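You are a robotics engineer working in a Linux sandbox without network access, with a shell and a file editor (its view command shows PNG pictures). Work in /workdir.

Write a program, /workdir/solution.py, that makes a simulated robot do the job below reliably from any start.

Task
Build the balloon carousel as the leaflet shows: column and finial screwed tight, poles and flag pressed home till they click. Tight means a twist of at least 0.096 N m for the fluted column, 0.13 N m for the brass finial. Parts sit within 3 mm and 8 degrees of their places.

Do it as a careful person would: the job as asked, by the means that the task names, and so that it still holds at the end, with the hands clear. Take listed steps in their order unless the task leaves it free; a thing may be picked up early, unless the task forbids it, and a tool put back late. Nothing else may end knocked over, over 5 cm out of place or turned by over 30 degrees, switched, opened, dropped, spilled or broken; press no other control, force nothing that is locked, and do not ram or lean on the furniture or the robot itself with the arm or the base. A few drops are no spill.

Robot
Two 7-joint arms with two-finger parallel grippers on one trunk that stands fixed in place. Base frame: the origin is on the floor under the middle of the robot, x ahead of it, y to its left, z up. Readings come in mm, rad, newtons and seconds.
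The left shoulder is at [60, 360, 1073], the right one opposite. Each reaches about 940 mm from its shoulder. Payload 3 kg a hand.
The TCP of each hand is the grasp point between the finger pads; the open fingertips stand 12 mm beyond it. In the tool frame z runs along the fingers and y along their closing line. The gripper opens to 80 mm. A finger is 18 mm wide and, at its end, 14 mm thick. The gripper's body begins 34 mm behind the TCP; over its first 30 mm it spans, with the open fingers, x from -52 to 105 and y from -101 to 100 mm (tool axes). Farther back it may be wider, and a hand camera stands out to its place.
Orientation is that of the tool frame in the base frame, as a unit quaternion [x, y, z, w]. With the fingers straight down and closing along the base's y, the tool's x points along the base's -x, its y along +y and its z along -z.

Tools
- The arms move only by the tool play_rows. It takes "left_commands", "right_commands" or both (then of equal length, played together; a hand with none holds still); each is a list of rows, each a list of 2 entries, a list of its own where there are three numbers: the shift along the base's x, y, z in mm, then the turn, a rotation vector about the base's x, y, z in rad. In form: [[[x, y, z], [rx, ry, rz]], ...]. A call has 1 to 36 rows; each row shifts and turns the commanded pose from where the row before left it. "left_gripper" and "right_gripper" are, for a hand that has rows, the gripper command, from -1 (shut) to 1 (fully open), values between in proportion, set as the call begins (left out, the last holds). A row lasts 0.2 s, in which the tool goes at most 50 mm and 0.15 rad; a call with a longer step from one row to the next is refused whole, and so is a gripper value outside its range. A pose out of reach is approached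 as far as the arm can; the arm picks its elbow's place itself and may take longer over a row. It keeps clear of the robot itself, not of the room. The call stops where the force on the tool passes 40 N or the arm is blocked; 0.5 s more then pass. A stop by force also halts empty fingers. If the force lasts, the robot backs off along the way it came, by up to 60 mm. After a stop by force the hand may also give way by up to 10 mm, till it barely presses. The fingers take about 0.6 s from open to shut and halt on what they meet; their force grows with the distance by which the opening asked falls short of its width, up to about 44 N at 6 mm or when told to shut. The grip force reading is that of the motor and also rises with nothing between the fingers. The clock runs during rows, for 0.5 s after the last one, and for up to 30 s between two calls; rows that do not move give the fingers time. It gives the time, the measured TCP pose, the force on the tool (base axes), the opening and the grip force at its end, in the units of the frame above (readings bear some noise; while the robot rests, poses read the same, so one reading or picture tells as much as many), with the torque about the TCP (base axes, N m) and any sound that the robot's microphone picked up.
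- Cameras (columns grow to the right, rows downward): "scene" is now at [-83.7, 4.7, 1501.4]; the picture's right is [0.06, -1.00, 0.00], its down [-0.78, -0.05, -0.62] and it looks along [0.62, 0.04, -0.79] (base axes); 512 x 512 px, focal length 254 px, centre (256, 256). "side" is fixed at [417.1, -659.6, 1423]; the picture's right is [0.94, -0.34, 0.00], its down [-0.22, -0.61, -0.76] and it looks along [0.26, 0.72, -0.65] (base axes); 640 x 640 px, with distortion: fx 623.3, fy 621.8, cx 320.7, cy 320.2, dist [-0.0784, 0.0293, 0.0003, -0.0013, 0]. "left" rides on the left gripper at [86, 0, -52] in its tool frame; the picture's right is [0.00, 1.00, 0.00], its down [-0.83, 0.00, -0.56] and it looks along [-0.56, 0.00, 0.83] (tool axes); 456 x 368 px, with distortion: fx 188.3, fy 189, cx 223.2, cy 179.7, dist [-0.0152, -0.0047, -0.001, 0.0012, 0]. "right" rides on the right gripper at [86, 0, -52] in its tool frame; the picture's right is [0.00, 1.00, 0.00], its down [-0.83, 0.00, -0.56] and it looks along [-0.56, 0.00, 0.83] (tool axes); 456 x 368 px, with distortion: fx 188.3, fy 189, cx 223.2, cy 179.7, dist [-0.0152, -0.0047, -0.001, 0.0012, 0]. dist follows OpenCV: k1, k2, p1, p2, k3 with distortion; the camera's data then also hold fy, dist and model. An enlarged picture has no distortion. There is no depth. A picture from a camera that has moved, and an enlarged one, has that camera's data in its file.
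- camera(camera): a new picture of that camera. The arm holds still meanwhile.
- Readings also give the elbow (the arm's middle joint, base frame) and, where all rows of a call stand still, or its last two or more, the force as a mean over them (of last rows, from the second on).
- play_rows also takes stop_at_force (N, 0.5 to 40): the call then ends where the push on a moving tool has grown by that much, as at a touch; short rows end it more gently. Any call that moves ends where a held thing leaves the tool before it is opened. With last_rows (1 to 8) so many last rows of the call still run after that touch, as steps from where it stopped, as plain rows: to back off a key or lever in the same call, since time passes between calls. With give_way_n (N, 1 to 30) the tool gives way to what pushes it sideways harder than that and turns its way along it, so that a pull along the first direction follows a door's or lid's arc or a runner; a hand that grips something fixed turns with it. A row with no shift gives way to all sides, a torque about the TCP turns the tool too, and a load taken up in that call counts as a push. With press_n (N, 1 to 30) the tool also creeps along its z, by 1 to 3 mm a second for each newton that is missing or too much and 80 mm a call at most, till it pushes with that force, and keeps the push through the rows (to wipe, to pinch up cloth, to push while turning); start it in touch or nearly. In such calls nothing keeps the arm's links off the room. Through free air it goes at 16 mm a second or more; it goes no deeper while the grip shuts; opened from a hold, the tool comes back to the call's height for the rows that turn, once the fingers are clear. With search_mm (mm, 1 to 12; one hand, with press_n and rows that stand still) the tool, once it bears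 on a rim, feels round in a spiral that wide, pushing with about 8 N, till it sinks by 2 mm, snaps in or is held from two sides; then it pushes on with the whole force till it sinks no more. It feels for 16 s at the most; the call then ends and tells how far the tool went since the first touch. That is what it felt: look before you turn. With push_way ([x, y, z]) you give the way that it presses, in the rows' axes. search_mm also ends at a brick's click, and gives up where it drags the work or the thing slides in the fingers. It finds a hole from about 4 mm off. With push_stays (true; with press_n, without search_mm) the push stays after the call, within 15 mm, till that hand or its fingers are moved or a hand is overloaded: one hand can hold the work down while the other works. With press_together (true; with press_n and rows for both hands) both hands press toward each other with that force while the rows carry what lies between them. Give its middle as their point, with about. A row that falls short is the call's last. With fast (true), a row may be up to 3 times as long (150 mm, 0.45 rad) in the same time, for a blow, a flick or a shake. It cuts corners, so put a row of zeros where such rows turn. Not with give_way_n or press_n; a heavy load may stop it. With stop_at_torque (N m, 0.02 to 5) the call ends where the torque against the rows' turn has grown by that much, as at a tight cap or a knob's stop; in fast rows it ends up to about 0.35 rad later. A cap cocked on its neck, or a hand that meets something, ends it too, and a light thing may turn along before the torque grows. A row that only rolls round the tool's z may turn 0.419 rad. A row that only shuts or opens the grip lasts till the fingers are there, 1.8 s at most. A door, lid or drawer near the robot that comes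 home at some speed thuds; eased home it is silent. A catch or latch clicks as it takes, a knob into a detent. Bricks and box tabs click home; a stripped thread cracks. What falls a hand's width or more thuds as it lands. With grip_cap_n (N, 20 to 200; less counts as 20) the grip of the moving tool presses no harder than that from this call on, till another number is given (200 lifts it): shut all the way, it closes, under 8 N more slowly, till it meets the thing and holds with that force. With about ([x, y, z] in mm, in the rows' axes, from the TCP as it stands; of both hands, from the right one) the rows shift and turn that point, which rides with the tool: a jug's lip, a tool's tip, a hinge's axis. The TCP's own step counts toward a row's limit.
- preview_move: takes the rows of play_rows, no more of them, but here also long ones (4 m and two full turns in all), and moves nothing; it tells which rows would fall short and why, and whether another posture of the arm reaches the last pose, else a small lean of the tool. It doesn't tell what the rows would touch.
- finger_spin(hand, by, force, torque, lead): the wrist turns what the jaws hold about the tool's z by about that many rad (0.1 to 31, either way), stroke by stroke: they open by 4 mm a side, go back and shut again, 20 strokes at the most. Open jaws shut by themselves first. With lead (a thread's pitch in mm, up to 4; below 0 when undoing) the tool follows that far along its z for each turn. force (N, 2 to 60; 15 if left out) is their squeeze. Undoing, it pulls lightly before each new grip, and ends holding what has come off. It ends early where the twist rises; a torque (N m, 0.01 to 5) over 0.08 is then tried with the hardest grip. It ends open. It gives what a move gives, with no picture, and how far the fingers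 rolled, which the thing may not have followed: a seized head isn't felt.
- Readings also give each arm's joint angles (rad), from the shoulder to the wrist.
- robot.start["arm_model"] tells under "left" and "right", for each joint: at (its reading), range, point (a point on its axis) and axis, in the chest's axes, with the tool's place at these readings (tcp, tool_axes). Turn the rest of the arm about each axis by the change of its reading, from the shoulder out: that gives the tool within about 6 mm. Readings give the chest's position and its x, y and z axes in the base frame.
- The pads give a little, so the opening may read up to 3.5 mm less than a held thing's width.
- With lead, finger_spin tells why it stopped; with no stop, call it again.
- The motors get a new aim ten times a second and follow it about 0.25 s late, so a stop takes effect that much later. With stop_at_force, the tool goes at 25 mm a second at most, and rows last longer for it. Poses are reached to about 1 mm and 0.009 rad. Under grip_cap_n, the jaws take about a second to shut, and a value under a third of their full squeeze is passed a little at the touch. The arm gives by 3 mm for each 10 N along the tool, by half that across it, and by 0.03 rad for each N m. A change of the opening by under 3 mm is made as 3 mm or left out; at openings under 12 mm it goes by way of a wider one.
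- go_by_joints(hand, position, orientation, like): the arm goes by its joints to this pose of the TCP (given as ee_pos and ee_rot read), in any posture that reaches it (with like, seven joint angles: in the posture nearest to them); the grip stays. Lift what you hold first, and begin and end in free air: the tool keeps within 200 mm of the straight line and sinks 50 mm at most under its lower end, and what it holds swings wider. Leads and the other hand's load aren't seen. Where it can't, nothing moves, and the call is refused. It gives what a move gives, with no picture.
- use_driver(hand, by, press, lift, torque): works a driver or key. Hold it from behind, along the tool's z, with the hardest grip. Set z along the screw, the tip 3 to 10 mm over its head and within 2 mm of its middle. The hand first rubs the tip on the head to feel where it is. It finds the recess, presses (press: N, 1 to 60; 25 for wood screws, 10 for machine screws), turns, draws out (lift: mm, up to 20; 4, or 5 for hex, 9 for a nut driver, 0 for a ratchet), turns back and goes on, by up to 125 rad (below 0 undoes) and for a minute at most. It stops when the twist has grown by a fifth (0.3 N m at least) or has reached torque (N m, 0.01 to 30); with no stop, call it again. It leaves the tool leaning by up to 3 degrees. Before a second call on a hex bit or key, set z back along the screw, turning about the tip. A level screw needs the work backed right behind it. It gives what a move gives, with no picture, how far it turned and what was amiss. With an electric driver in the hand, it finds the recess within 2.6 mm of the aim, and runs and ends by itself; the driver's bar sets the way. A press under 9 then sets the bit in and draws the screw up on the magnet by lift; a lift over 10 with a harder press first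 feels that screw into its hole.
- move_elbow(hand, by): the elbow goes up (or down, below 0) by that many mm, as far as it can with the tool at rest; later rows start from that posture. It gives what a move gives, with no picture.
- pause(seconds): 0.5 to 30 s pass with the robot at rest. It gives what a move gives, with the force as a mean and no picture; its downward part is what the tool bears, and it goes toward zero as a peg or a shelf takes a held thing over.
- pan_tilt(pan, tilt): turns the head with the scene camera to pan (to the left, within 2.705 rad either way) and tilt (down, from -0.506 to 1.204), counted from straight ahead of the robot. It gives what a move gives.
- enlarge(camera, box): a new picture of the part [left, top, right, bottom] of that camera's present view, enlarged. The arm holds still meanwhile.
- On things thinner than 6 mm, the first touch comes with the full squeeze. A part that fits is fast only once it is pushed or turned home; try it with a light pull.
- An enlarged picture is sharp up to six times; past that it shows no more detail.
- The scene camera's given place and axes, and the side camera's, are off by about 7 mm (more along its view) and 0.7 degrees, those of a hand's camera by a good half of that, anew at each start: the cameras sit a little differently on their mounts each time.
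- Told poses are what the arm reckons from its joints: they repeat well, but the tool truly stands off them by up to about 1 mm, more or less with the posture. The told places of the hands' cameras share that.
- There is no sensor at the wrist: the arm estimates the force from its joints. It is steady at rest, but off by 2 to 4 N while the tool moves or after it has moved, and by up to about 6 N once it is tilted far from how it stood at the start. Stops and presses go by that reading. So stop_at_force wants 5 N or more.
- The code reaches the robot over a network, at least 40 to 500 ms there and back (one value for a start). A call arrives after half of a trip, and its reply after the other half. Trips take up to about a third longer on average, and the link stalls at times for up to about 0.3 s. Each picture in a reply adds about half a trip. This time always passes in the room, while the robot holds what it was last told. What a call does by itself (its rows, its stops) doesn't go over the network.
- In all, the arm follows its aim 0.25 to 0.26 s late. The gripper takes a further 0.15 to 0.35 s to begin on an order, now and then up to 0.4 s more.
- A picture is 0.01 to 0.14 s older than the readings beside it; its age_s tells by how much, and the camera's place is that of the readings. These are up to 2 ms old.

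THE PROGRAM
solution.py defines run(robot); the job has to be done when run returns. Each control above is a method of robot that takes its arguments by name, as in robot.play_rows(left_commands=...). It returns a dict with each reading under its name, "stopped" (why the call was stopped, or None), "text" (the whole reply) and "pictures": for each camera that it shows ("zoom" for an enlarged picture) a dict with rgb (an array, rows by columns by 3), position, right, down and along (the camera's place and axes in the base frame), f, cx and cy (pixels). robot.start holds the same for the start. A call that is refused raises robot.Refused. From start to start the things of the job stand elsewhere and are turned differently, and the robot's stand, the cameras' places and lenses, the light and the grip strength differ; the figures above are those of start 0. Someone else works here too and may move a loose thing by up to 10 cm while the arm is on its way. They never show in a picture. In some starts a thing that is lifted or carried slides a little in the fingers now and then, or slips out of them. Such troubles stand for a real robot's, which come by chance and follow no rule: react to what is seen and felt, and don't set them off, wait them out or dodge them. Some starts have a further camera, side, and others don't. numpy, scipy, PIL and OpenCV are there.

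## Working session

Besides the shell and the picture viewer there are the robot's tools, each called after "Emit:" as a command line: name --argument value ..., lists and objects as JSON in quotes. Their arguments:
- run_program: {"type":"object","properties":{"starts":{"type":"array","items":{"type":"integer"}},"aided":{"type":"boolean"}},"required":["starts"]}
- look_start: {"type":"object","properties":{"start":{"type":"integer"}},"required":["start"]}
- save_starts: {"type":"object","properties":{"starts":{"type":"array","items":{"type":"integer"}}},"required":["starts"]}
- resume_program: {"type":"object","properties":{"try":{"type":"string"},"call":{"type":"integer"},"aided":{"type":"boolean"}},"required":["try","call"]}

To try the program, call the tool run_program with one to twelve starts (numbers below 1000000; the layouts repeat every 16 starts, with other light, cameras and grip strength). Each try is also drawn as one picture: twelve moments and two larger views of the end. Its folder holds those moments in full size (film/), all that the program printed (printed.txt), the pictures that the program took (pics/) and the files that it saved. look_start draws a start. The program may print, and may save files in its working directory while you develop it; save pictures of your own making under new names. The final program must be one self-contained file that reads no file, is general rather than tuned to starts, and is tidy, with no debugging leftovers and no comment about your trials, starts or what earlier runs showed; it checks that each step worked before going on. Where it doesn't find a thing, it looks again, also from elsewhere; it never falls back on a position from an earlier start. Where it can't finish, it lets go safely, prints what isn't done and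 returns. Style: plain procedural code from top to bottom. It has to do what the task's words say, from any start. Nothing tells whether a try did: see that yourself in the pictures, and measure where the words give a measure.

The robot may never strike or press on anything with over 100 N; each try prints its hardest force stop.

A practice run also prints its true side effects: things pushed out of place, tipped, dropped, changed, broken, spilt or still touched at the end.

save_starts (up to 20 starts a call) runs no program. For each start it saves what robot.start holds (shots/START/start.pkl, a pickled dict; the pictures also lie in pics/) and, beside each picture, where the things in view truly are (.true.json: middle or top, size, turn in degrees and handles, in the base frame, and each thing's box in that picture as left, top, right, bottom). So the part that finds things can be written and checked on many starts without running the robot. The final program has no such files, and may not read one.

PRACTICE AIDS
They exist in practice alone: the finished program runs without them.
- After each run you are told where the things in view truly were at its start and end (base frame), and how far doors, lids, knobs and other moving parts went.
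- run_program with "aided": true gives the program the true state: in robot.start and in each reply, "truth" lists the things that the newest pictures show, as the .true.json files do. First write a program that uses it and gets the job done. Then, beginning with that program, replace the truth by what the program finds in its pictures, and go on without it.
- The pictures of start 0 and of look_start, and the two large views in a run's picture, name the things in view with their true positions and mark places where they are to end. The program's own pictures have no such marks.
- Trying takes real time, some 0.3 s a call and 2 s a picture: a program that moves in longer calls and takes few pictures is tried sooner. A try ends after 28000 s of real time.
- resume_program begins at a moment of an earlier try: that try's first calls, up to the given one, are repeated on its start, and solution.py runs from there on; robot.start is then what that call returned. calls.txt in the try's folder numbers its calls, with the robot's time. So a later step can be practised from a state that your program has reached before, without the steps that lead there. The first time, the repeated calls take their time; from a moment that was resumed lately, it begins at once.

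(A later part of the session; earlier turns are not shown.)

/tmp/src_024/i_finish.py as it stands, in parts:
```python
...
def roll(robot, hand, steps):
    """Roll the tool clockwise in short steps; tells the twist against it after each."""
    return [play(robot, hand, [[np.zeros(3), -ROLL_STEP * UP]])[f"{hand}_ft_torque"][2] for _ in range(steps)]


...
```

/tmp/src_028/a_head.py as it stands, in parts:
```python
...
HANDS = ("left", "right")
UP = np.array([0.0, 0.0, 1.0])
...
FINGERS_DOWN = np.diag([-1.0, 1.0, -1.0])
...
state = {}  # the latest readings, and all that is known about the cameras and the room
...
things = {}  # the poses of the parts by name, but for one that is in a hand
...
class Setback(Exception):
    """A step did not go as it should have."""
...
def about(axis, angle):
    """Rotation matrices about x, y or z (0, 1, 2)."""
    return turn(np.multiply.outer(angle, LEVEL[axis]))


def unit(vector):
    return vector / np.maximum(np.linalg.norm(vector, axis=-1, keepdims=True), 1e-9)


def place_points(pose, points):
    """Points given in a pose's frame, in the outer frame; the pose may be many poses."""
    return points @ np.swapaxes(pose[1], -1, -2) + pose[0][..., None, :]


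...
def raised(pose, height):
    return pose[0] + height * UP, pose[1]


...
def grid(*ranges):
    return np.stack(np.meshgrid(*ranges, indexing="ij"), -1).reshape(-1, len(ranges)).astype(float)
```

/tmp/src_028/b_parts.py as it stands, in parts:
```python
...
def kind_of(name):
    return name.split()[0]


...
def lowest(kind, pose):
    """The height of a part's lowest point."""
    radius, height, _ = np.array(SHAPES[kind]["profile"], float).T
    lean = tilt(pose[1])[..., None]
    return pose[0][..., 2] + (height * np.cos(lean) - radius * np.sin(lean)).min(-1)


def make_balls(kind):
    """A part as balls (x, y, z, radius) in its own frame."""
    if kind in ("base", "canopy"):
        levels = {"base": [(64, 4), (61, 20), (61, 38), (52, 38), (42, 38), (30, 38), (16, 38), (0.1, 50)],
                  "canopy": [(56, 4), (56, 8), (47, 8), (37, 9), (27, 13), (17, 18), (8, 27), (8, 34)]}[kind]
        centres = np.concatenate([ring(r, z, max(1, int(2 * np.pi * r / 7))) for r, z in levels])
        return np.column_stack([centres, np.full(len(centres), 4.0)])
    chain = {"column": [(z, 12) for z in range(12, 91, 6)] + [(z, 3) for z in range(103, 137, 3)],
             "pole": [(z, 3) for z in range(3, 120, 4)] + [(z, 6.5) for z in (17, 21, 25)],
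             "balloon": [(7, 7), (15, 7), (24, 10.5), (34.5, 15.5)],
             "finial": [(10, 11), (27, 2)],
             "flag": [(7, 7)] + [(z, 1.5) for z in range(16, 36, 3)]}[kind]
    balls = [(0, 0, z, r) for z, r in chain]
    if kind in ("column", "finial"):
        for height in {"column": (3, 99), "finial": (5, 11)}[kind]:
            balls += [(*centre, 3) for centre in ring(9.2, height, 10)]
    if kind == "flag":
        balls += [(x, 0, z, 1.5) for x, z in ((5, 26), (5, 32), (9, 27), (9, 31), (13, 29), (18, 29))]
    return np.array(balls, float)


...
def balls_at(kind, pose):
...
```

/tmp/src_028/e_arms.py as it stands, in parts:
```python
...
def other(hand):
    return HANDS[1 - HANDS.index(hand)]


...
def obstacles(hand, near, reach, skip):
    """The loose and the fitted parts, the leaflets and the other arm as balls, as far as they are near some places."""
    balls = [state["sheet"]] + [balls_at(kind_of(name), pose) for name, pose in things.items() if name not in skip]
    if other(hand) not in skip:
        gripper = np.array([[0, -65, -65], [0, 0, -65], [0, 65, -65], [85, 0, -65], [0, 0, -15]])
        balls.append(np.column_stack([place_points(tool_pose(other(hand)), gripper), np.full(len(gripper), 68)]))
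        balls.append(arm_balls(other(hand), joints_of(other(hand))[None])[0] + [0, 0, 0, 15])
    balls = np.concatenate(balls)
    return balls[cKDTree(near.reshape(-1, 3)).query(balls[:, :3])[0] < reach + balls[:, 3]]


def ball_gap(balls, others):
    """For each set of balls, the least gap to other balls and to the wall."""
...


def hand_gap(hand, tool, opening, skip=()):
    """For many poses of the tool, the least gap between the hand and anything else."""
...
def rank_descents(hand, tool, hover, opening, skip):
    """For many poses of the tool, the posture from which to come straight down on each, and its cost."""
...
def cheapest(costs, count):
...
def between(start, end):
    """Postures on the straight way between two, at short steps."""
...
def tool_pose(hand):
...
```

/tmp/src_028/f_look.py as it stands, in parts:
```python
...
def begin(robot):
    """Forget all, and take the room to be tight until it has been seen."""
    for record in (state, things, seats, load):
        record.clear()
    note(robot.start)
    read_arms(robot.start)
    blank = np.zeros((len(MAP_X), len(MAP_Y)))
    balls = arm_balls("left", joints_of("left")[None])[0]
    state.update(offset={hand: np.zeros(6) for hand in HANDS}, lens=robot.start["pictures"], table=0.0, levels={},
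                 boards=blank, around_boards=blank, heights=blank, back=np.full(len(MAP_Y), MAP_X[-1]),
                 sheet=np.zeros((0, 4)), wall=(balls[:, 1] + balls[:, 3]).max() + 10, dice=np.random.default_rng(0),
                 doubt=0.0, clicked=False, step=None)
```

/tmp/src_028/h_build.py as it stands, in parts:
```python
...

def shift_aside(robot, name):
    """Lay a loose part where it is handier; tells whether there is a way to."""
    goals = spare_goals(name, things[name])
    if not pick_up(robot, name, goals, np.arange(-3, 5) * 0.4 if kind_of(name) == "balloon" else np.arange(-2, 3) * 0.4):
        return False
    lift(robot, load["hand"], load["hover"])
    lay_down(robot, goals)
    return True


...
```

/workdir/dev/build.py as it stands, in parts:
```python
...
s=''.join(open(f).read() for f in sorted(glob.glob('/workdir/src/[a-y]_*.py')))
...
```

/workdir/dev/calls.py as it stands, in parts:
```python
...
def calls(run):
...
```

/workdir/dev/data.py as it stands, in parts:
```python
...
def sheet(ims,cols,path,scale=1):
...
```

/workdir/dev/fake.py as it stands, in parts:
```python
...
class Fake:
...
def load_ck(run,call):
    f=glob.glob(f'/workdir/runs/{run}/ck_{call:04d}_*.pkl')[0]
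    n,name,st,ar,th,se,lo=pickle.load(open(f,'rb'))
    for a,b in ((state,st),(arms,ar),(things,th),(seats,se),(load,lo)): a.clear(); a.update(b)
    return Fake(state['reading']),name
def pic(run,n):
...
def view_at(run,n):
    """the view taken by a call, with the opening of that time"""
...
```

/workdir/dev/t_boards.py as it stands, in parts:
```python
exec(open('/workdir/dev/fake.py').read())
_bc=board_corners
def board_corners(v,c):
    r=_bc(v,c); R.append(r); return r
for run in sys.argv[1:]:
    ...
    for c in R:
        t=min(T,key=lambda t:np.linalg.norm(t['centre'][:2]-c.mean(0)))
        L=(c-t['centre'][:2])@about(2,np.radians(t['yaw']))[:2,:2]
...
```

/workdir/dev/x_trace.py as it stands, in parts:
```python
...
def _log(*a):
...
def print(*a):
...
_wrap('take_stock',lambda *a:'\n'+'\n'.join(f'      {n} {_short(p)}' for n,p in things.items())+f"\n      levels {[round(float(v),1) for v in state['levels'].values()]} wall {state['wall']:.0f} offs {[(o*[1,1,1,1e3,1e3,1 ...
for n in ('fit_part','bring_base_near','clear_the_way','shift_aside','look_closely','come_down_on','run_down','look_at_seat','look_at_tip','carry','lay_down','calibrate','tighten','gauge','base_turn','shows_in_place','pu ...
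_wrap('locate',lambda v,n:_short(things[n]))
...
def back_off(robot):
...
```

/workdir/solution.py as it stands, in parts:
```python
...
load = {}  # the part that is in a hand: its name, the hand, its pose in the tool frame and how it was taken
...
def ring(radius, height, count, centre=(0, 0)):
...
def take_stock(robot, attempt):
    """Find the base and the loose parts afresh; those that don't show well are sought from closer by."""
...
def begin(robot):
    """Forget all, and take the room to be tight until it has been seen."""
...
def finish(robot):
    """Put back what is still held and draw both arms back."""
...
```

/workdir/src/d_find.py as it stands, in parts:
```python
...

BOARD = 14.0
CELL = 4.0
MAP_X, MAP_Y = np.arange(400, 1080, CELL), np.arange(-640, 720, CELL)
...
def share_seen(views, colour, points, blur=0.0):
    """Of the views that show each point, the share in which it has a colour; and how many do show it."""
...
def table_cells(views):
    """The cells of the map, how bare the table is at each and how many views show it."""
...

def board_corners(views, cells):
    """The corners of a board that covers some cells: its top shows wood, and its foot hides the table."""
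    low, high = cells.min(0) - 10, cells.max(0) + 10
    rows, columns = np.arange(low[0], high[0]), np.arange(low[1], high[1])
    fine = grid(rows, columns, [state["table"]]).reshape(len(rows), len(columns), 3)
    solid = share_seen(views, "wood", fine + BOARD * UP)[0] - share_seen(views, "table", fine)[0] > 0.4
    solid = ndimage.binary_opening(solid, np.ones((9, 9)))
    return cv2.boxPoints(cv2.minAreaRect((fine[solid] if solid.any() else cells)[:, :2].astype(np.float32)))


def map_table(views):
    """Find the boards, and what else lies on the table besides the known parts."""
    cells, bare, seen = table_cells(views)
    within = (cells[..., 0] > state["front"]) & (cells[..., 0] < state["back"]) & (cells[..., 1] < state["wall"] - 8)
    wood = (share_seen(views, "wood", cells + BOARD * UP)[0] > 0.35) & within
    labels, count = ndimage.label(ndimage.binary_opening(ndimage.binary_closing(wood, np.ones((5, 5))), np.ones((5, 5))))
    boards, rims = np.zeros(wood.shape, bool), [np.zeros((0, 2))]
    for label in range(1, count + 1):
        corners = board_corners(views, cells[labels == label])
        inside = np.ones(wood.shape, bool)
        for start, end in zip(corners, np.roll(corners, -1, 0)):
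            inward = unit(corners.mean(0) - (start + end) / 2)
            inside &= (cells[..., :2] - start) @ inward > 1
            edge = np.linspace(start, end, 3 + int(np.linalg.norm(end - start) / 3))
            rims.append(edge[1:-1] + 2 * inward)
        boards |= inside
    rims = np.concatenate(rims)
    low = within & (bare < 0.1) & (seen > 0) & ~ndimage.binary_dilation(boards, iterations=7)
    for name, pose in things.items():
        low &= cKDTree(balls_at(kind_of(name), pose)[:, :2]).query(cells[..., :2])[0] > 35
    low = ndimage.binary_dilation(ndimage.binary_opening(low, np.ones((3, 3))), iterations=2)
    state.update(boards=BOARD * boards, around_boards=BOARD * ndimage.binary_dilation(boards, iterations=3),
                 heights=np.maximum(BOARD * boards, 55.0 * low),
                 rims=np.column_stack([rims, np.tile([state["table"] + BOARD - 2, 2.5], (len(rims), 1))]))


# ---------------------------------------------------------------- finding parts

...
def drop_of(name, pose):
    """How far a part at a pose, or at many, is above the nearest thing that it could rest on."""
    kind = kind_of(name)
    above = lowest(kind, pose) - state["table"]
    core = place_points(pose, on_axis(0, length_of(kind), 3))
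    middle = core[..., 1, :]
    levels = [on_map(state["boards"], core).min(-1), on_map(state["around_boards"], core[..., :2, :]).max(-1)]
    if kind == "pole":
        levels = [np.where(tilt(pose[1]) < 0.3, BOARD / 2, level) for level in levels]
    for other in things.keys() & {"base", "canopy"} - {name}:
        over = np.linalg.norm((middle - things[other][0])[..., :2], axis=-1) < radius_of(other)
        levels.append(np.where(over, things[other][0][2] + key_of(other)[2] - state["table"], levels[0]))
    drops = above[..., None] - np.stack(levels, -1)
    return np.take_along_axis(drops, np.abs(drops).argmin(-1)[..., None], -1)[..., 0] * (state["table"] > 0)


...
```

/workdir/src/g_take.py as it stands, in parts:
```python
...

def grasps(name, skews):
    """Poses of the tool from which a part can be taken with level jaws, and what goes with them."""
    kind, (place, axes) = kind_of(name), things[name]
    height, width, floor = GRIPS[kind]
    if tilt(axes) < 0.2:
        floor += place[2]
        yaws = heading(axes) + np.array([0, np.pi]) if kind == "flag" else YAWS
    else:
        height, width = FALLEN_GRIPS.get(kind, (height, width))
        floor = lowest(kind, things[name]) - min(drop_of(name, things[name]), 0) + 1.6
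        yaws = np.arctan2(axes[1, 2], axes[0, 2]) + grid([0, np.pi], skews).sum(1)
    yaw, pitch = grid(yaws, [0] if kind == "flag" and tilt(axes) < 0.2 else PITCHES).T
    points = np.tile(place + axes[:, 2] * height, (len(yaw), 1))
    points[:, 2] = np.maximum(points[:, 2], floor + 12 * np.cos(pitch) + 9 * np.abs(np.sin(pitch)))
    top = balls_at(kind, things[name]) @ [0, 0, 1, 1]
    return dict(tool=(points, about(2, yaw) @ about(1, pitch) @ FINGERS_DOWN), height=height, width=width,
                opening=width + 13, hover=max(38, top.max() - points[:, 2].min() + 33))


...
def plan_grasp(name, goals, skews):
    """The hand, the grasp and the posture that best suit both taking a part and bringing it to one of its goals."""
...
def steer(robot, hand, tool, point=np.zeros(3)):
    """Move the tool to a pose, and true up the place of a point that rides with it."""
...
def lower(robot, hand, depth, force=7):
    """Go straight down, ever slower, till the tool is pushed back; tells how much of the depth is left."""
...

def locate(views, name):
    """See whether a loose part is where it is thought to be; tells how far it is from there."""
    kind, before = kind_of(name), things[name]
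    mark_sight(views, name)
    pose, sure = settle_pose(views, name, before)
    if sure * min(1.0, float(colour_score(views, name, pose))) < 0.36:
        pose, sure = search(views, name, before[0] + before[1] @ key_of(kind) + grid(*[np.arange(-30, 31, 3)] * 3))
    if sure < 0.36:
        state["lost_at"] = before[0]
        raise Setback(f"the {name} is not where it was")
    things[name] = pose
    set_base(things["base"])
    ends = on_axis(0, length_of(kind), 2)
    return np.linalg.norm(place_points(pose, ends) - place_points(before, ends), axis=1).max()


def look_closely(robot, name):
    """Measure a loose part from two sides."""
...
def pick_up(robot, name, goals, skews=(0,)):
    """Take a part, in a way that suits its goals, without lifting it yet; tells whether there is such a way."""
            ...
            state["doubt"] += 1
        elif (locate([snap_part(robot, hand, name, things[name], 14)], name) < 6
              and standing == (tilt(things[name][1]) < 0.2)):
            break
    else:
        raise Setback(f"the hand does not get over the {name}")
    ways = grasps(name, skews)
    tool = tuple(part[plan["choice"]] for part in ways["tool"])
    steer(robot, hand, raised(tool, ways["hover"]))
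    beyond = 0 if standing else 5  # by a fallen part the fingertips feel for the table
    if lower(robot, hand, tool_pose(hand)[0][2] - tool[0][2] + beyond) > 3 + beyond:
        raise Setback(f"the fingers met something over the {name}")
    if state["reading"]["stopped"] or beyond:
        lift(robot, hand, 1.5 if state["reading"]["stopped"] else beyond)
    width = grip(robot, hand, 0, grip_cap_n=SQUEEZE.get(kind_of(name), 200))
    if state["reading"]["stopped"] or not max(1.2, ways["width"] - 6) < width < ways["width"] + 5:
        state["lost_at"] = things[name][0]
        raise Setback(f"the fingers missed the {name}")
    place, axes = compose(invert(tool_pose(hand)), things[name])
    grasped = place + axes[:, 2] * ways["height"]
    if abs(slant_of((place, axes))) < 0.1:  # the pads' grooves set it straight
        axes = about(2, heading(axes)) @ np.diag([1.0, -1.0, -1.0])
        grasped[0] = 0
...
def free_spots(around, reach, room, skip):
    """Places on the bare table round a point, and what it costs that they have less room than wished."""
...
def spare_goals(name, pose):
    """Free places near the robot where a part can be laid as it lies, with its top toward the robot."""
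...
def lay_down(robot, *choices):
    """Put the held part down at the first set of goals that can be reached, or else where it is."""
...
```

View /tmp/v.png

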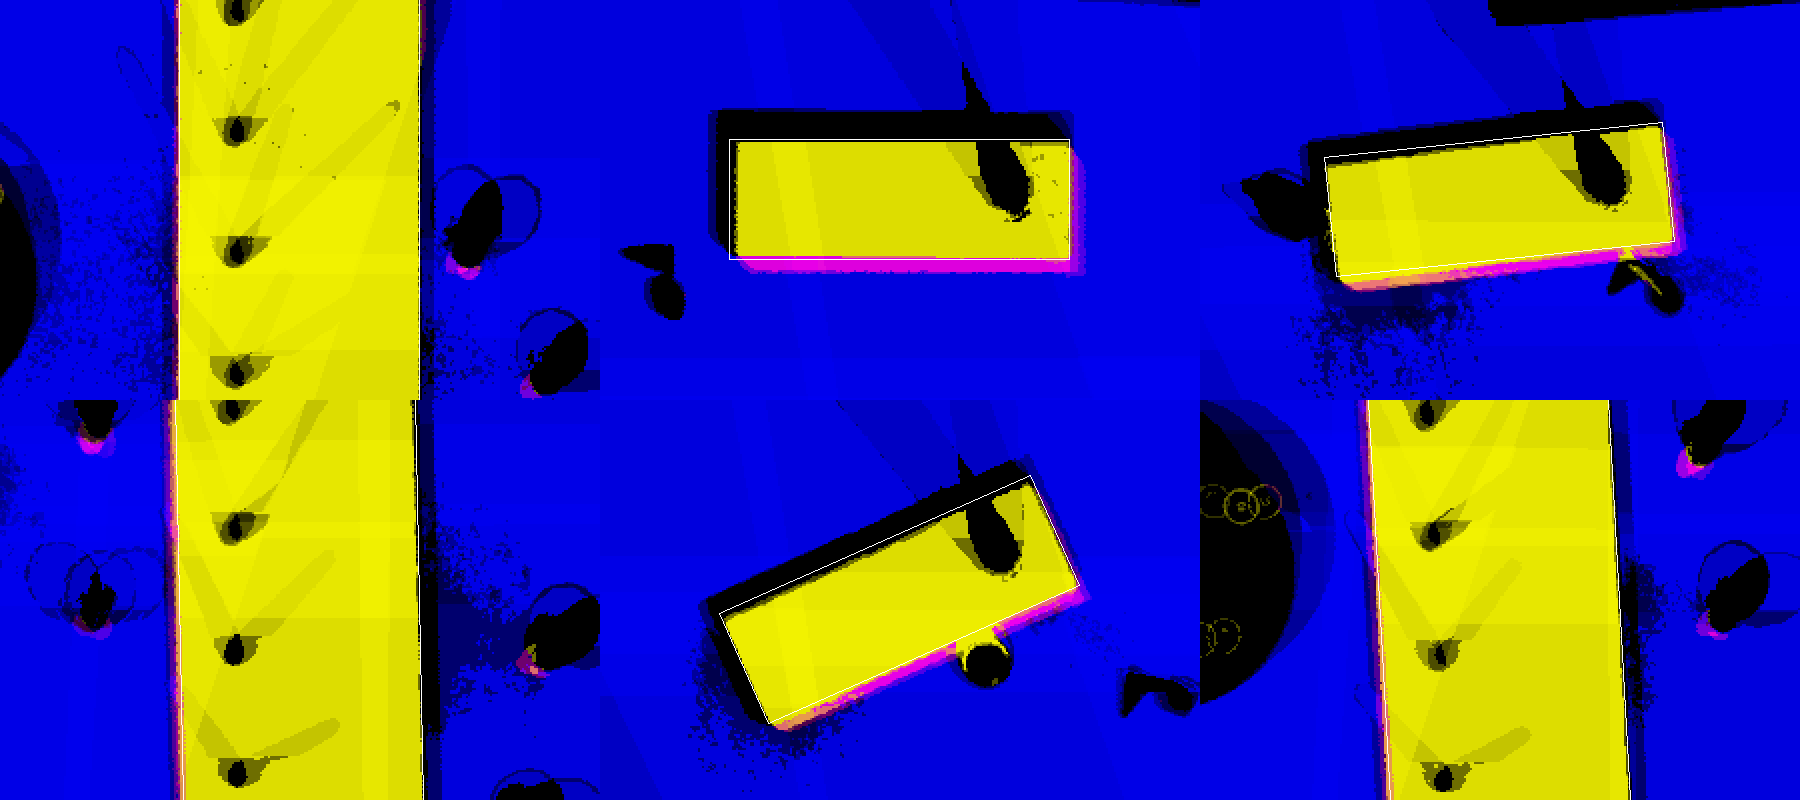

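```bash
cd /workdir; cat > /tmp/e.py <<'E'
import sys; sys.path.insert(0,'/workdir/dev'); from ed import Ed
with Ed('src/d_find.py') as e:
    e.rep('''its top shows wood, and its foot hides the table."""''','''it shows wood both at its foot and at its bevelled top."""''')
    e.rep('''    solid = share_seen(views, "wood", fine + BOARD * UP)[0] - share_seen(views, "table", fine)[0] > 0.4
    solid = ndimage.binary_opening(solid, np.ones((9, 9)))
''','''    wood = np.minimum(*(share_seen(views, "wood", fine + height * UP)[0] for height in (1, BOARD - 3)))
    solid = ndimage.binary_opening(wood > 0.55, np.ones((9, 9)))
''')
with Ed('dev/t_boards.py') as e:
    e.rep("t=min(T,key","t=min([t for t in T if 'board' in t['name']],key")
E
python3 /tmp/e.py; python3 dev/t_boards.py $(ls runs | grep "^02[78]")
```

```text
027_start60 0.5s  | carousel [ 0.1 -1.1  1.1  3.2  1.2  3.7  2.2 -1.6] | peg boar [-1.8 -0.7 -1.7 -0.6 -0.  -0.5 -0.  -0.7]
027_start61 0.5s  | carousel [ 0.9 -0.7  0.9 -1.7 -1.   5.8  2.8  4.8] | carousel [488.1  36.8 320.6  63.8 330.1 122.7 497.6  95.7]
027_start62 0.5s  | carousel [-0.4  0.4  2.  -0.1  1.1  4.1  0.6  3.6] | carousel [503.4 -38.6 333.5 -42.2 332.2  16.9 502.1  20.5]
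027_start63 0.6s  | carousel [ 0.4 -1.5  0.8 -1.3  1.3  5.  -0.   5.2] | peg boar [-1.3 -0.7 -1.3 -0.2  0.  -0.1  0.1 -0.9]
027_start64 0.6s  | carousel [-0. -1.  0.  4. -1.  4. -1. -1.] | peg boar [-1. -3. -1.  1. -2.  1. -2. -3.]
027_start65 0.5s  | carousel [-0. -1.  0.  4. -0.  4.  0. -1.] | peg boar [-2. -1. -2. -1.  0. -1.  0. -1.]
027_start66 0.6s  | carousel [ 1. -2.  1.  5.  0.  5.  0. -2.] | peg boar [-0.5 -1.7 -1.9 -1.9 -1.9  0.5 -0.4  0.4]
027_start67 0.6s  | carousel [-0. -2.  0.  3.  1.  3.  1. -2.] | peg boar [-1.4 -0.3 -0.1 -1.2 -0.4  0.1 -1.1 -0.8]
028_start68 0.6s  | carousel [ 1.5 -1.7  1.8 -2.   1.2  5.2  2.1  4.9] | peg boar [ 0.7 -0.9 -2.2  0.5 -1.7 -1.2  0.2  0.2]
028_start69 0.5s  | carousel [-0.7 -0.8 -0.   9.2  0.   9.6  0.7 -1.2] | peg boar [-0.5 -0.8 -1.5 -1.8 -1.9  0.3 -0.1 -0.7]
028_start70 0.5s  | carousel [-0.4 -1.6  0.6 -1.9  0.   5.9  0.1  5.7] | peg boar [-0.5 -3.5 -1.6  2.5 -1.5 -0.5 -2.5 -0.6]
028_start71 0.6s  | carousel [ 1.9 -2.5 -1.1  5.8  2.2  4.2 -0.8 -0.9] | peg boar [ 0.1 -0.7 -1.1 -1.8 -1.5  0.6  0.5 -0.5]
028_start72 0.6s  | carousel [ 0.3 -2.3 -0.  -2.2  0.3  5.4  0.   5.6] | peg boar [ 2.2  0.9 -1.8  0.4 -2.   0.3  2.4 -0.3]
028_start73 0.6s  | carousel [ 0.  -0.9 -0.7  5.   1.7  4.6  0.9 -0.5] | peg boar [-1.2 -1.5 -1.1  0.5 -0.2  0.8 -0.1 -1.9]
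028_start74 0.5s  | carousel [-1.2 -0.7 -0.5 -0.7 -0.4  3.4 -1.2  3.4] | peg boar [ 0.5  0.1 -1.7  0.2 -1.6  0.1  0.5  0.2]
028_start75 0.6s  | carousel [ 1.2 -0.9  3.3 -1.   3.1  3.5  1.4  3.4] | peg boar [-0.1 -0.8 -0.7 -0.2 -0.5 -0.7 -0.3 -0.1]
028_start80 0.5s  | carousel [ 1. -1.  1.  5. -1.  5. -1. -1.] | peg boar [-1.  -3.4  0.   1.2 -2.8  4.2 -1.7 -6.5]
028_start83 0.5s  | carousel [ 1.  -1.1  2.8  3.3 -2.   4.2 -0.2 -2. ] | peg boar [-0.3 -0.3 -1.6 -1.9 -2.2  0.9  0.3 -0.7]
```

```bash
cd /workdir; cat > /tmp/a.py <<'E'
exec(open('/workdir/dev/fake.py').read())
run='028_start75'
r,name=load_ck(run,549)
C=[c for c in calls(run) if c['name']=='enlarge' and 'out' in c and 516<c['n']<=549]
V=[view_at(run,c['n']) for c in C[:16]]
sheet([v['rgb'] for v in V[:8]]+[v['rgb'] for v in V[8:12]],4,'/tmp/v.png')
E
python3 /tmp/a.py
```

```text
(no output)
```

View /tmp/v.png

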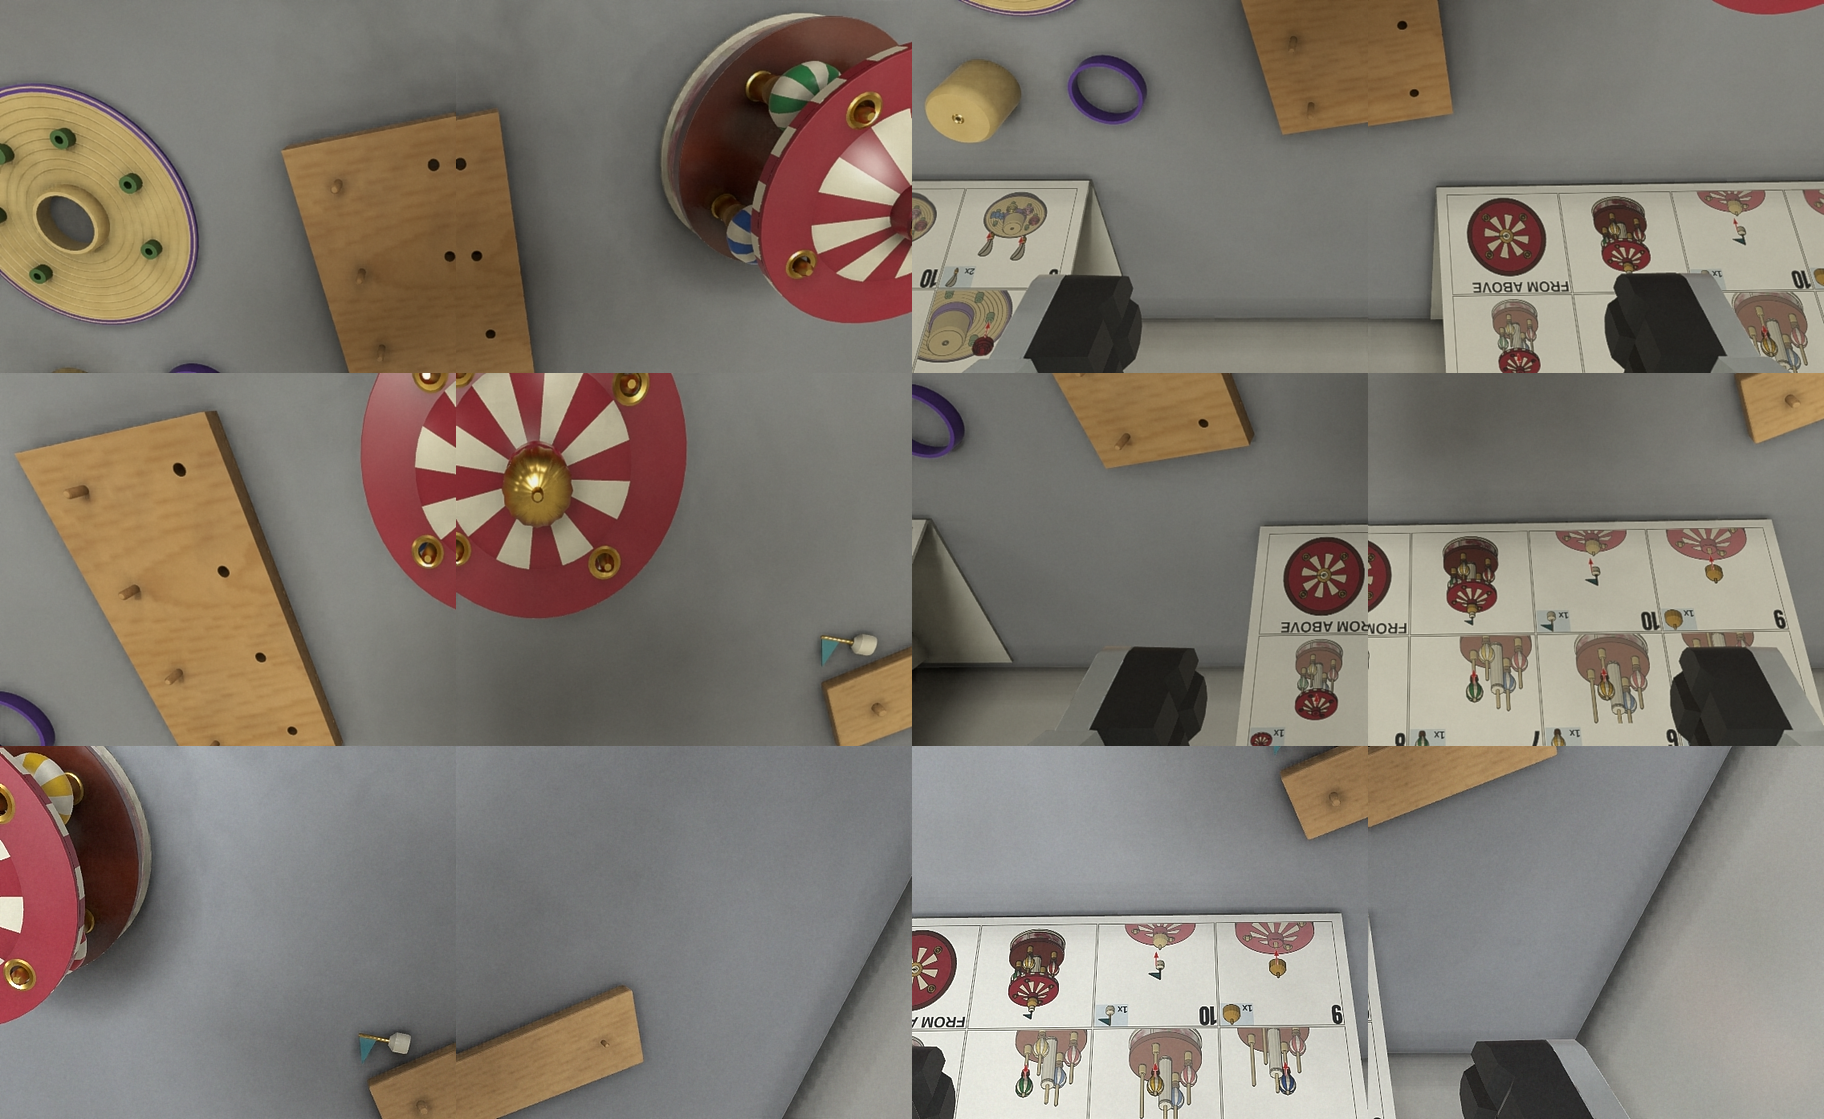

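```bash
cd /workdir; cat > /tmp/e.py <<'E'
import sys; sys.path.insert(0,'/workdir/dev'); from ed import Ed
with Ed('src/d_find.py') as e:
    e.rep("BOARD = 14.0\n","SMALL_BOARD, LARGE_BOARD, HOLE_FLOOR = 14.0, 18.0, 7.0  # heights over the table\n")
    e.between('def board_corners(views, cells):','    low = within &','''def board_corners(views, cells, height):
    """The corners of a board that covers some cells: it shows wood both at its foot and at its top."""
    low, high = cells.min(0) - 10, cells.max(0) + 10
    rows, columns = np.arange(low[0], high[0]), np.arange(low[1], high[1])
    fine = grid(rows, columns, [state["table"]]).reshape(len(rows), len(columns), 3)
    wood = np.minimum(*(share_seen(views, "wood", fine + level * UP)[0] for level in (1, height - 2)))
    solid = ndimage.binary_opening(wood > 0.5, np.ones((9, 9)))
    return cv2.boxPoints(cv2.minAreaRect((fine[solid] if solid.any() else cells)[:, :2].astype(np.float32)))


def map_table(views):
    """Find the boards, and what else lies on the table besides the known parts."""
    cells, bare, seen = table_cells(views)
    within = (cells[..., 0] > state["front"]) & (cells[..., 0] < state["back"]) & (cells[..., 1] < state["wall"] - 8)
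    wood = (share_seen(views, "wood", cells + SMALL_BOARD * UP)[0] > 0.35) & within
    wood = ndimage.binary_opening(ndimage.binary_closing(wood, np.ones((5, 5))), np.ones((5, 5)))
    labels, count = ndimage.label(wood)
    boards, rims = np.zeros(wood.shape), [np.zeros((0, 4))]
    for patch in (cells[labels == label] for label in range(1, count + 1)):
        height = LARGE_BOARD if len(patch) * CELL ** 2 > 16000 else SMALL_BOARD
        corners, inside = board_corners(views, patch, height), np.ones(wood.shape, bool)
        for start, end in zip(corners, np.roll(corners, -1, 0)):
            inward = unit(corners.mean(0) - (start + end) / 2)
            inside &= (cells[..., :2] - start) @ inward > 1
            edge = np.linspace(start, end, 3 + int(np.linalg.norm(end - start) / 3))[1:-1] + 1.5 * inward
            rims.append(np.column_stack([edge, np.tile([state["table"] + height - 2, 2.5], (len(edge), 1))]))
        boards[inside] = height
''')
    e.rep("~ndimage.binary_dilation(boards, iterations=7)","~ndimage.binary_dilation(boards > 0, iterations=7)")
    e.between("    state.update(boards=BOARD * boards","# ---------------------------------------------------------------- finding parts",'''    state.update(boards=boards, around_boards=ndimage.maximum_filter(boards, 7), rims=np.concatenate(rims),
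                 heights=np.maximum(boards, 55.0 * low))


''')
    e.rep("BOARD / 2, level","HOLE_FLOOR, level")
with Ed('src/e_arms.py') as e:
    e.rep('''    """The loose and the fitted parts, the leaflets and the other arm as balls, as far as they are near some places."""
    balls = [state["sheet"]] + [balls_at(kind_of(name), pose) for name, pose in things.items() if name not in skip]
''','''    """The parts, the leaflets, the boards' rims and the other arm as balls, as far as they are near some places."""
    balls = [balls_at(kind_of(name), pose) for name, pose in things.items() if name not in skip]
    balls += [state["sheet"], state["rims"]]
''')
with Ed('src/f_look.py') as e:
    e.rep('''                 sheet=np.zeros((0, 4)), wall=(balls[:, 1] + balls[:, 3]).max() + 10, dice=np.random.default_rng(0),
                 doubt=0.0, clicked=False, step=None)''','''                 sheet=np.zeros((0, 4)), rims=np.zeros((0, 4)), wall=(balls[:, 1] + balls[:, 3]).max() + 10,
                 dice=np.random.default_rng(0), doubt=0.0, clicked=False, step=None)''')
with Ed('dev/t_boards.py') as e:
    e.rep("def board_corners(v,c):\n    r=_bc(v,c)","def board_corners(v,c,h):\n    r=_bc(v,c,h)")
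with Ed('dev/fake.py') as e:
    e.rep("    return Fake(state['reading']),name","    state.setdefault('rims',np.zeros((0,4)))\n    return Fake(state['reading']),name")
E
python3 /tmp/e.py; grep -n "BOARD" src/*.py; python3 dev/t_boards.py $(ls runs | grep "^02[78]")
```

```text
src/d_find.py:5:SMALL_BOARD, LARGE_BOARD, HOLE_FLOOR = 14.0, 18.0, 7.0  # heights over the table
src/d_find.py:95:    wood = (share_seen(views, "wood", cells + SMALL_BOARD * UP)[0] > 0.35) & within
src/d_find.py:100:        height = LARGE_BOARD if len(patch) * CELL ** 2 > 16000 else SMALL_BOARD
027_start60 0.5s  | carousel [-1.5 -1.  -0.5 -0.1 -0.2  0.5  0.9 -1.6] | peg boar [-1.7 -1.3 -2.  -0.9 -0.3 -1.7 -0.6 -0.5]
027_start61 0.6s  | carousel [ 1.2 -0.4  1.  -1.8 -1.5  2.2  3.7  0.9] | carousel [487.8  36.7 320.6  63.9 330.  121.8 497.2  94.6]
027_start62 0.5s  | carousel [-0.8  0.4  2.6 -0.2  1.5 -0.6  0.3 -1.2] | carousel [502.2 -39.2 333.3 -41.6 332.5  17.  501.4  19.5]
027_start63 0.5s  | carousel [ 0.4 -1.5 -0.7 -1.3 -0.3  0.9 -0.   1.1] | peg boar [-1.3 -0.7 -1.3 -1.2 -0.9 -1.1 -0.8 -0.9]
027_start64 0.5s  | carousel [-0. -1.  0. -1. -1. -1. -1. -1.] | peg boar [-1. -3. -1. -0. -3.  0. -3. -3.]
027_start65 0.5s  | carousel [-1.  -0.8 -0.1 -1.4 -1.3  0.6  0.1 -0. ] | peg boar [-2. -1. -2. -2. -1. -2. -1. -1.]
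027_start66 0.5s  | carousel [-0. -2. -0. -0.  0.  0.  0. -2.] | peg boar [-1.2 -1.7 -1.8 -1.9 -1.8  0.1 -1.2 -0. ]
027_start67 0.6s  | carousel [-0. -2.  0. -1.  1. -1.  1. -2.] | peg boar [-2.  -0.3 -0.1 -1.2 -0.4 -0.9 -1.7 -1.8]
028_start68 0.6s  | carousel [ 0.8 -1.6  0.4 -2.2 -0.7  2.   1.9  1.4] | peg boar [ 0.4 -0.9 -2.2  0.4 -1.7 -2.2 -0.1 -0.9]
028_start69 0.5s  | carousel [-2.4 -0.8 -1.6  9.2 -0.   9.6  0.8 -1.2] | peg boar [-1.1 -0.8 -1.5 -1.8 -1.9  0.3 -0.8 -0.7]
028_start70 0.5s  | carousel [-0.7 -1.6 -0.5 -2.1 -1.5  1.9  0.3  1.4] | peg boar [-0.7 -2.1 -1.  -0.  -1.9 -0.9 -2.2 -1.3]
028_start71 0.5s  | carousel [ 0.4 -2.4 -2.6  1.3  2.1 -0.2 -0.8 -0.9] | peg boar [-0.2 -0.5 -1.1 -1.9 -1.6 -0.2  0.3 -1.6]
028_start72 0.5s  | carousel [-0.7 -2.1 -0.8 -2.6 -1.9  2.   0.4  1.4] | peg boar [ 1.5  1.3 -1.8  0.3 -2.1 -0.2  1.9 -1.3]
028_start73 0.6s  | carousel [-1.4 -1.4 -3.1  1.   2.1  0.1  0.5 -0.5] | peg boar [-1.2 -1.4 -1.  -0.6 -0.9  0.  -0.7 -2. ]
028_start74 0.6s  | carousel [-1.2 -0.7 -0.6 -0.7 -0.5 -0.6 -1.2 -0.6] | peg boar [-0.1  0.7 -1.6 -0.  -1.8 -0.3  0.2 -1. ]
028_start75 0.6s  | carousel [ 1.6 -1.1  0.6 -0.8  1.1  0.6  1.2  0.8] | peg boar [-0.3 -0.9 -0.8  0.1 -0.4 -2.1 -0.6 -1.1]
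028_start80 0.5s  | carousel [-0. -1.  0. -0. -1.  0. -1. -1.] | peg boar [-1.  -3.7 -0.1  0.7 -3.3  3.4 -2.4 -6.4]
028_start83 0.5s  | carousel [-0. -2.  0. -0. -1.  0. -1. -2.] | peg boar [-1.1 -0.3 -1.6 -1.9 -2.2 -0.2 -0.6 -1.9]
```

```bash
cd /workdir; cat > /tmp/e.py <<'E'
import sys; sys.path.insert(0,'/workdir/dev'); from ed import Ed
with Ed('src/g_take.py') as e:
    e.rep('''def grasps(name, skews):''','''def floor_of(name):
    """The height just over what a part rests on."""
    return lowest(kind_of(name), things[name]) - min(drop_of(name, things[name]), 0) + 1.6


def tip_depth(pitch):
    """How far under the TCP the fingertips are."""
    return 12 * np.cos(pitch) + 9 * np.abs(np.sin(pitch))


def grasps(name, skews):''')
    e.rep('''        floor = lowest(kind, things[name]) - min(drop_of(name, things[name]), 0) + 1.6
''','''        floor = floor_of(name)
''')
    e.rep("floor + 12 * np.cos(pitch) + 9 * np.abs(np.sin(pitch)))","floor + tip_depth(pitch))")
    e.rep('''def locate(views, name):''','''def descend(robot, hand, name, tool, hover, beyond=0):
    """Bring the fingers straight down by a part; by going some way beyond, they feel for the table."""
    steer(robot, hand, raised(tool, hover))
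    if lower(robot, hand, tool_pose(hand)[0][2] - tool[0][2] + beyond) > 3 + beyond:
        raise Setback(f"the fingers met something over the {name}")
    if state["reading"]["stopped"] or beyond:
        lift(robot, hand, 1.5 if state["reading"]["stopped"] else beyond)


def locate(views, name):''')
    e.between("    steer(robot, hand, raised(tool, ways[\"hover\"]))","    width = grip(",'''    descend(robot, hand, name, tool, ways["hover"], 0 if standing else 5)
''')
    e.s+='''

def plan_push(name):
    """Pushes with shut fingers, drawn at random, that would bring a part out into the open; and their costs."""
    balls, dice, count = balls_at(kind_of(name), things[name]), state["dice"], 8000
    middle = np.average(balls[:, :3], 0, balls[:, 3] ** 3)
    spots, gap, costs = free_spots(middle, 60, 130, [name])
    ways = (spots - middle) * [1, 1, 0]
    others, lengths = obstacles("left", middle, 180, [name, "right"]), np.linalg.norm(ways, axis=1)
    room = [ball_gap(balls + share * np.pad(ways, [(0, 0), (0, 1)])[:, None], others) for share in np.arange(9) / 8]
    usable = (np.min(room, 0) > min(room[0][0] - 1.5, 3)) & (lengths > 30) & (lengths < 66) & (gap > 8)
    costs += np.maximum(45 - gap, 0) / 5 + np.linalg.norm(spots[:, :2] - [630, 0.6 * middle[1]], axis=1) / 80
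    if not usable.any():
        return None
    spot = dice.choice(np.flatnonzero(usable), count)
    extent = (np.linalg.norm(balls[:, :3] - middle, axis=1) + balls[:, 3]).max()
    skew, aside, back = dice.uniform([-0.5, -7, 8], [0.5, 7, extent + 8], (count, 3)).T
    face = about(2, np.arctan2(ways[spot, 1], ways[spot, 0]) + skew)
    pitch, flip = dice.choice([0, 0, -0.4, 0.4], count), dice.choice([-np.pi / 2, np.pi / 2], count)
    places = middle - unit(ways[spot]) * back[:, None] - 14 * face[..., 0] + aside[:, None] * face[..., 1]
    places[:, 2] = floor_of(name) + tip_depth(pitch)
    axes = face @ about(2, flip) @ about(1, pitch) @ FINGERS_DOWN
    places += axes[..., 2] * [-12, -12, 0]
    strokes = ways[spot] + unit(ways[spot]) * back[:, None]
    costs = costs[spot] + back / 8 + 2 * np.abs(skew) + np.abs(aside) / 4 + np.abs(pitch)
    for share in np.arange(9) / 8:
        good = np.flatnonzero(np.isfinite(costs))
        if len(good):
            tool = (places[good] + share * strokes[good], axes[good])
            costs[good[hand_gap("left", tool, 0, ["right", name] if share else ["right"]) < 2.5]] = np.inf
    picks = cheapest(costs, 150)
    return dict(tool=(places[picks], axes[picks]), strokes=strokes[picks], ways=ways[spot[picks]], costs=costs[picks])


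def push_out(robot, name):
    """Push a part that the jaws don't get round; tells whether there is a way to."""
    pushes, hover, plans = plan_push(name), grasps(name, (0,))["hover"], []
    for hand in HANDS if pushes and len(pushes["costs"]) else ():
        (places, axes), skip = pushes["tool"], [other(hand)]
        joints, costs = rank_descents(hand, (places, axes), hover, 0, skip)
        costs += pushes["costs"] + rank_descents(hand, (places + pushes["strokes"], axes), hover, 0, [*skip, name])[1]
        plans += [(costs[choice], hand, choice, joints[choice]) for choice in cheapest(costs, 3)]
    for _, hand, choice, joints in sorted(plans, key=lambda plan: plan[0]):
        take_turn(robot, hand)
        grip(robot, hand, 0)
        if travel(robot, hand, joints):
            stroke = pushes["strokes"][choice]
            descend(robot, hand, name, tuple(part[choice] for part in pushes["tool"]), hover, 5)
            shift(robot, hand, stroke, step=5, stop_at_force=14)
            shift(robot, hand, -5 * unit(stroke))
            lift(robot, hand, hover)
            things[name] = (things[name][0] + 0.85 * pushes["ways"][choice], things[name][1])
            return True
    return False
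'''
with Ed('src/h_build.py') as e:
    e.rep('''        shift_aside(robot, name)
    raise Setback(f"there is no way to take''','''        if not shift_aside(robot, name):
            push_out(robot, name)
    raise Setback(f"there is no way to take''')
E
python3 /tmp/e.py
cat > /tmp/a.py <<'E'
exec(open('/workdir/dev/fake.py').read())
ims=[]
for run,n in (('028_start75',498),('028_start70',424)):
    r,name=load_ck(run,n); r.say=False
    C=[c for c in calls(run) if c['name']=='enlarge' and 'out' in c]
    V=[view_at(run,c['n']) for c in C[:16]]; th=dict(things); map_table(V); state['heights']=state['boards'].copy()
    for sk in ((0,),np.arange(-2,3)*.4):
        p=plan_grasp('flag',spare_goals('flag',things['flag']),sk); print(p and (p['hand'],p['cost']))
    t0=time.time(); P=plan_push('flag'); print(time.time()-t0,P['costs'][:5])
    c=things['flag'][0]; im=np.zeros((600,600,3),np.uint8); px=lambda p:np.int32(300-3*(p[...,1::-1]-c[1::-1]))
    for b in np.r_[state['rims'],balls_at('flag',things['flag'])]: cv2.circle(im,tuple(px(b).tolist()),int(3*b[3]),(0,200,255),1)
    def descend(robot,hand,name,tool,hover,beyond=0):
        print(hand,tool[0]); Q=place_points(tool,np.array([[-9,-14,12],[9,-14,12],[9,14,12],[-9,14,12]])); cv2.polylines(im,[px(Q)],True,(255,0,0),1); state['t']=tool[0]
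    def shift(robot,hand,way,**k):
        if k: cv2.line(im,tuple(px(state['t']).tolist()),tuple(px(state['t']+way).tolist()),(255,255,0),1)
    def lift(*a): pass
    def grip(*a): pass
    def travel(*a): return True
    def take_turn(*a): pass
    t0=time.time(); print(push_out(r,'flag'),time.time()-t0); ims.append(im)
sheet(ims,2,'/tmp/v.png')
E
python3 /tmp/a.py
```

```text
None
None
1.3439722061157227 [3.97 4.   4.35 4.35 4.43]
left [716.46 213.71 732.18]
True 1.803072452545166
None
None
1.0911839008331299 [4.3  4.51 4.66 4.67 4.82]
left [829.66 297.42 734.63]
True 1.3425891399383545
```

View /tmp/v.png

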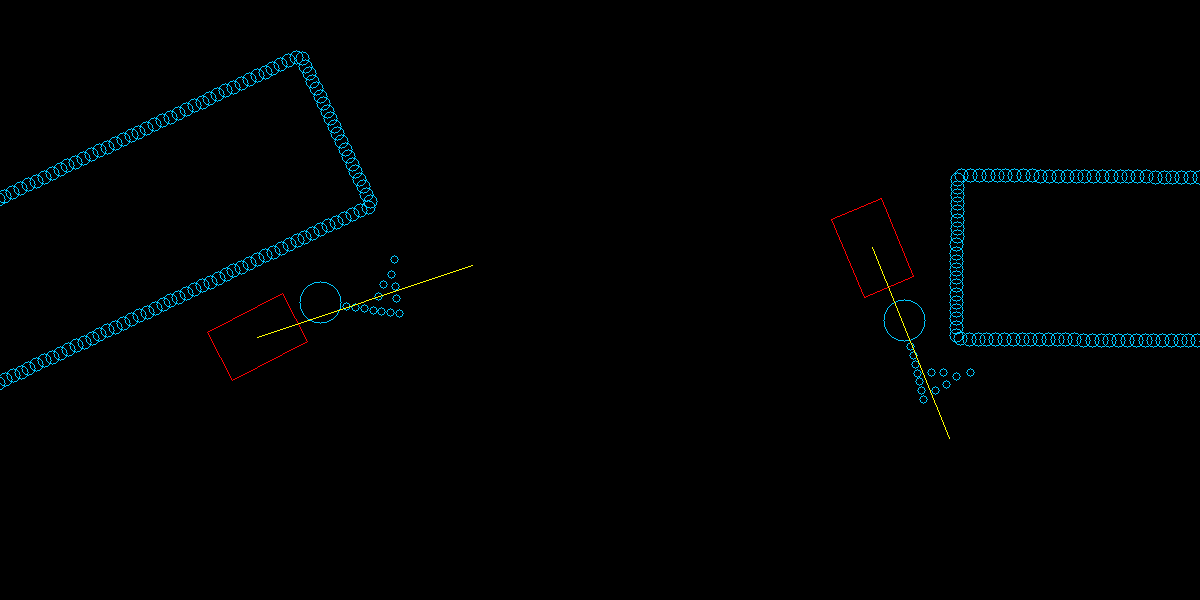

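```bash
cd /workdir; cat > /tmp/e.py <<'E'
import sys; sys.path.insert(0,'/workdir/dev'); from ed import Ed
with Ed('src/b_parts.py') as e:
    e.rep('''        balls += [(x, 0, z, 1.5) for x, z in''','''        balls += [(*centre, 2) for centre in ring(4.4, 2, 8)]
        balls += [(x, 0, z, 1.5) for x, z in''')
with Ed('src/g_take.py') as e:
    e.rep("dice.uniform([-0.5, -7, 8], [0.5, 7, extent + 8], (count, 3)).T","dice.uniform([-0.5, -9, 10], [0.5, 9, extent + 9], (count, 3)).T")
    e.rep('''["right", name] if share else ["right"]) < 2.5]] = np.inf''','''["right", name] if share else ["right"]) < 3]] = np.inf''')
with Ed('dev/x_trace.py') as e:
    e.rep("'finish','put_on')","'finish','put_on','push_out')")
E
python3 /tmp/e.py; cat dev/build.py
cat > dev/x_push.py <<'E'
exec(open('/workdir/dev/x_trace.py').read()) if 0 else None
_bc=board_corners; _RC=[]
def board_corners(v,c,h):
    r=_bc(v,c,h); _RC.append(r); return r
def _free(robot):
    for k in range(6):
        try:
            look_closely(robot,'flag')
            g=spare_goals('flag',things['flag'])
            if plan_grasp('flag',g,(0,)): _log('== FREE after',k); return True
            _log('== skew plan', bool(plan_grasp('flag',g,np.arange(-2,3)*.4)))
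            if not push_out(robot,'flag'): _log('== NO PUSH')
        except Setback as ex:
            print('Looking again',ex); back_off(robot); take_stock(robot,k+1)
    _log('== NOT FREE')
def _trap(robot,gap,angle,along):
    c=[r for r in _RC if r[:,1].mean()>50][-1]
    sides=[(a,b) for a,b in zip(c,np.roll(c,-1,0)) if np.linalg.norm(a-b)>120]
    a,b=min(sides,key=lambda s:(s[0]+s[1])[0]); out=np.r_[unit((a+b)/2-c.mean(0)),0]; e=np.r_[unit(b-a),0]
    mid=np.r_[(a+b)/2,state['table']]+along*e
    pose=things['flag']; z=pose[1][:,2]; R=about(2,np.arctan2(e[1],e[0])+angle-np.arctan2(z[1],z[0]))@pose[1]
    p=mid+42*out-R[:,2]*7*[1,1,0]; p[2]=pose[0][2]-lowest('flag',pose)+state['table']+1
    g=dict(poses=(p[None],R[None]),hover=35,costs=0)
    if not pick_up(robot,'flag',g): _log('== cannot trap'); return
    lift(robot,load['hand'],load['hover']); lay_down(robot,g); state.pop('lost_at')
    hand='left'; take_turn(robot,hand); grip(robot,hand,0)
    yaws=np.arctan2(e[1],e[0])+np.array([np.pi/2,-np.pi/2]); q=mid+(42+34)*out+R[:,2]*6*[1,1,0]+13.6*UP
    tool=(np.tile(q,(2,1)),about(2,yaws)@FINGERS_DOWN); j,cst=rank_descents(hand,tool,40,0,['right']); k=cst.argmin()
    if not np.isfinite(cst[k]) or not travel(robot,hand,j[k]): _log('== cannot reach'); return
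    descend(robot,hand,'flag',(q,tool[1][k]),40,5)
    shift(robot,hand,-out*(76-9-14-gap),step=5,stop_at_force=8); shift(robot,hand,8*out); lift(robot,hand,40)
    things['flag']=(p-out*(35-gap),R)
    _log('== TRAPPED',gap,angle,along)
def _run(robot):
    begin(robot); take_stock(robot,0)
    _free(robot)
    for gap,angle,along in ((1,0,0),(5,np.pi,0),(1,np.pi,-20),(8,0,30)):
        try:
            _trap(robot,gap,angle,along); _free(robot)
        except Setback as ex:
            print('trap trouble',ex); back_off(robot); take_stock(robot,1)
    finish(robot)
E
python3 dev/build.py dev/x_trace.py dev/x_push.py; tail -5 solution.py
```

```text
import sys,glob
dev=sys.argv[1:]
s=''.join(open(f).read() for f in sorted(glob.glob('/workdir/src/[a-y]_*.py')))
for f in dev: s+='\n\n'+open(f).read()
open('/workdir/solution.py','w').write(s); compile(s,'s','exec'); print(len(s.splitlines()),'lines')
2317 lines
        try:
            _trap(robot,gap,angle,along); _free(robot)
        except Setback as ex:
            print('trap trouble',ex); back_off(robot); take_stock(robot,1)
    finish(robot)
```

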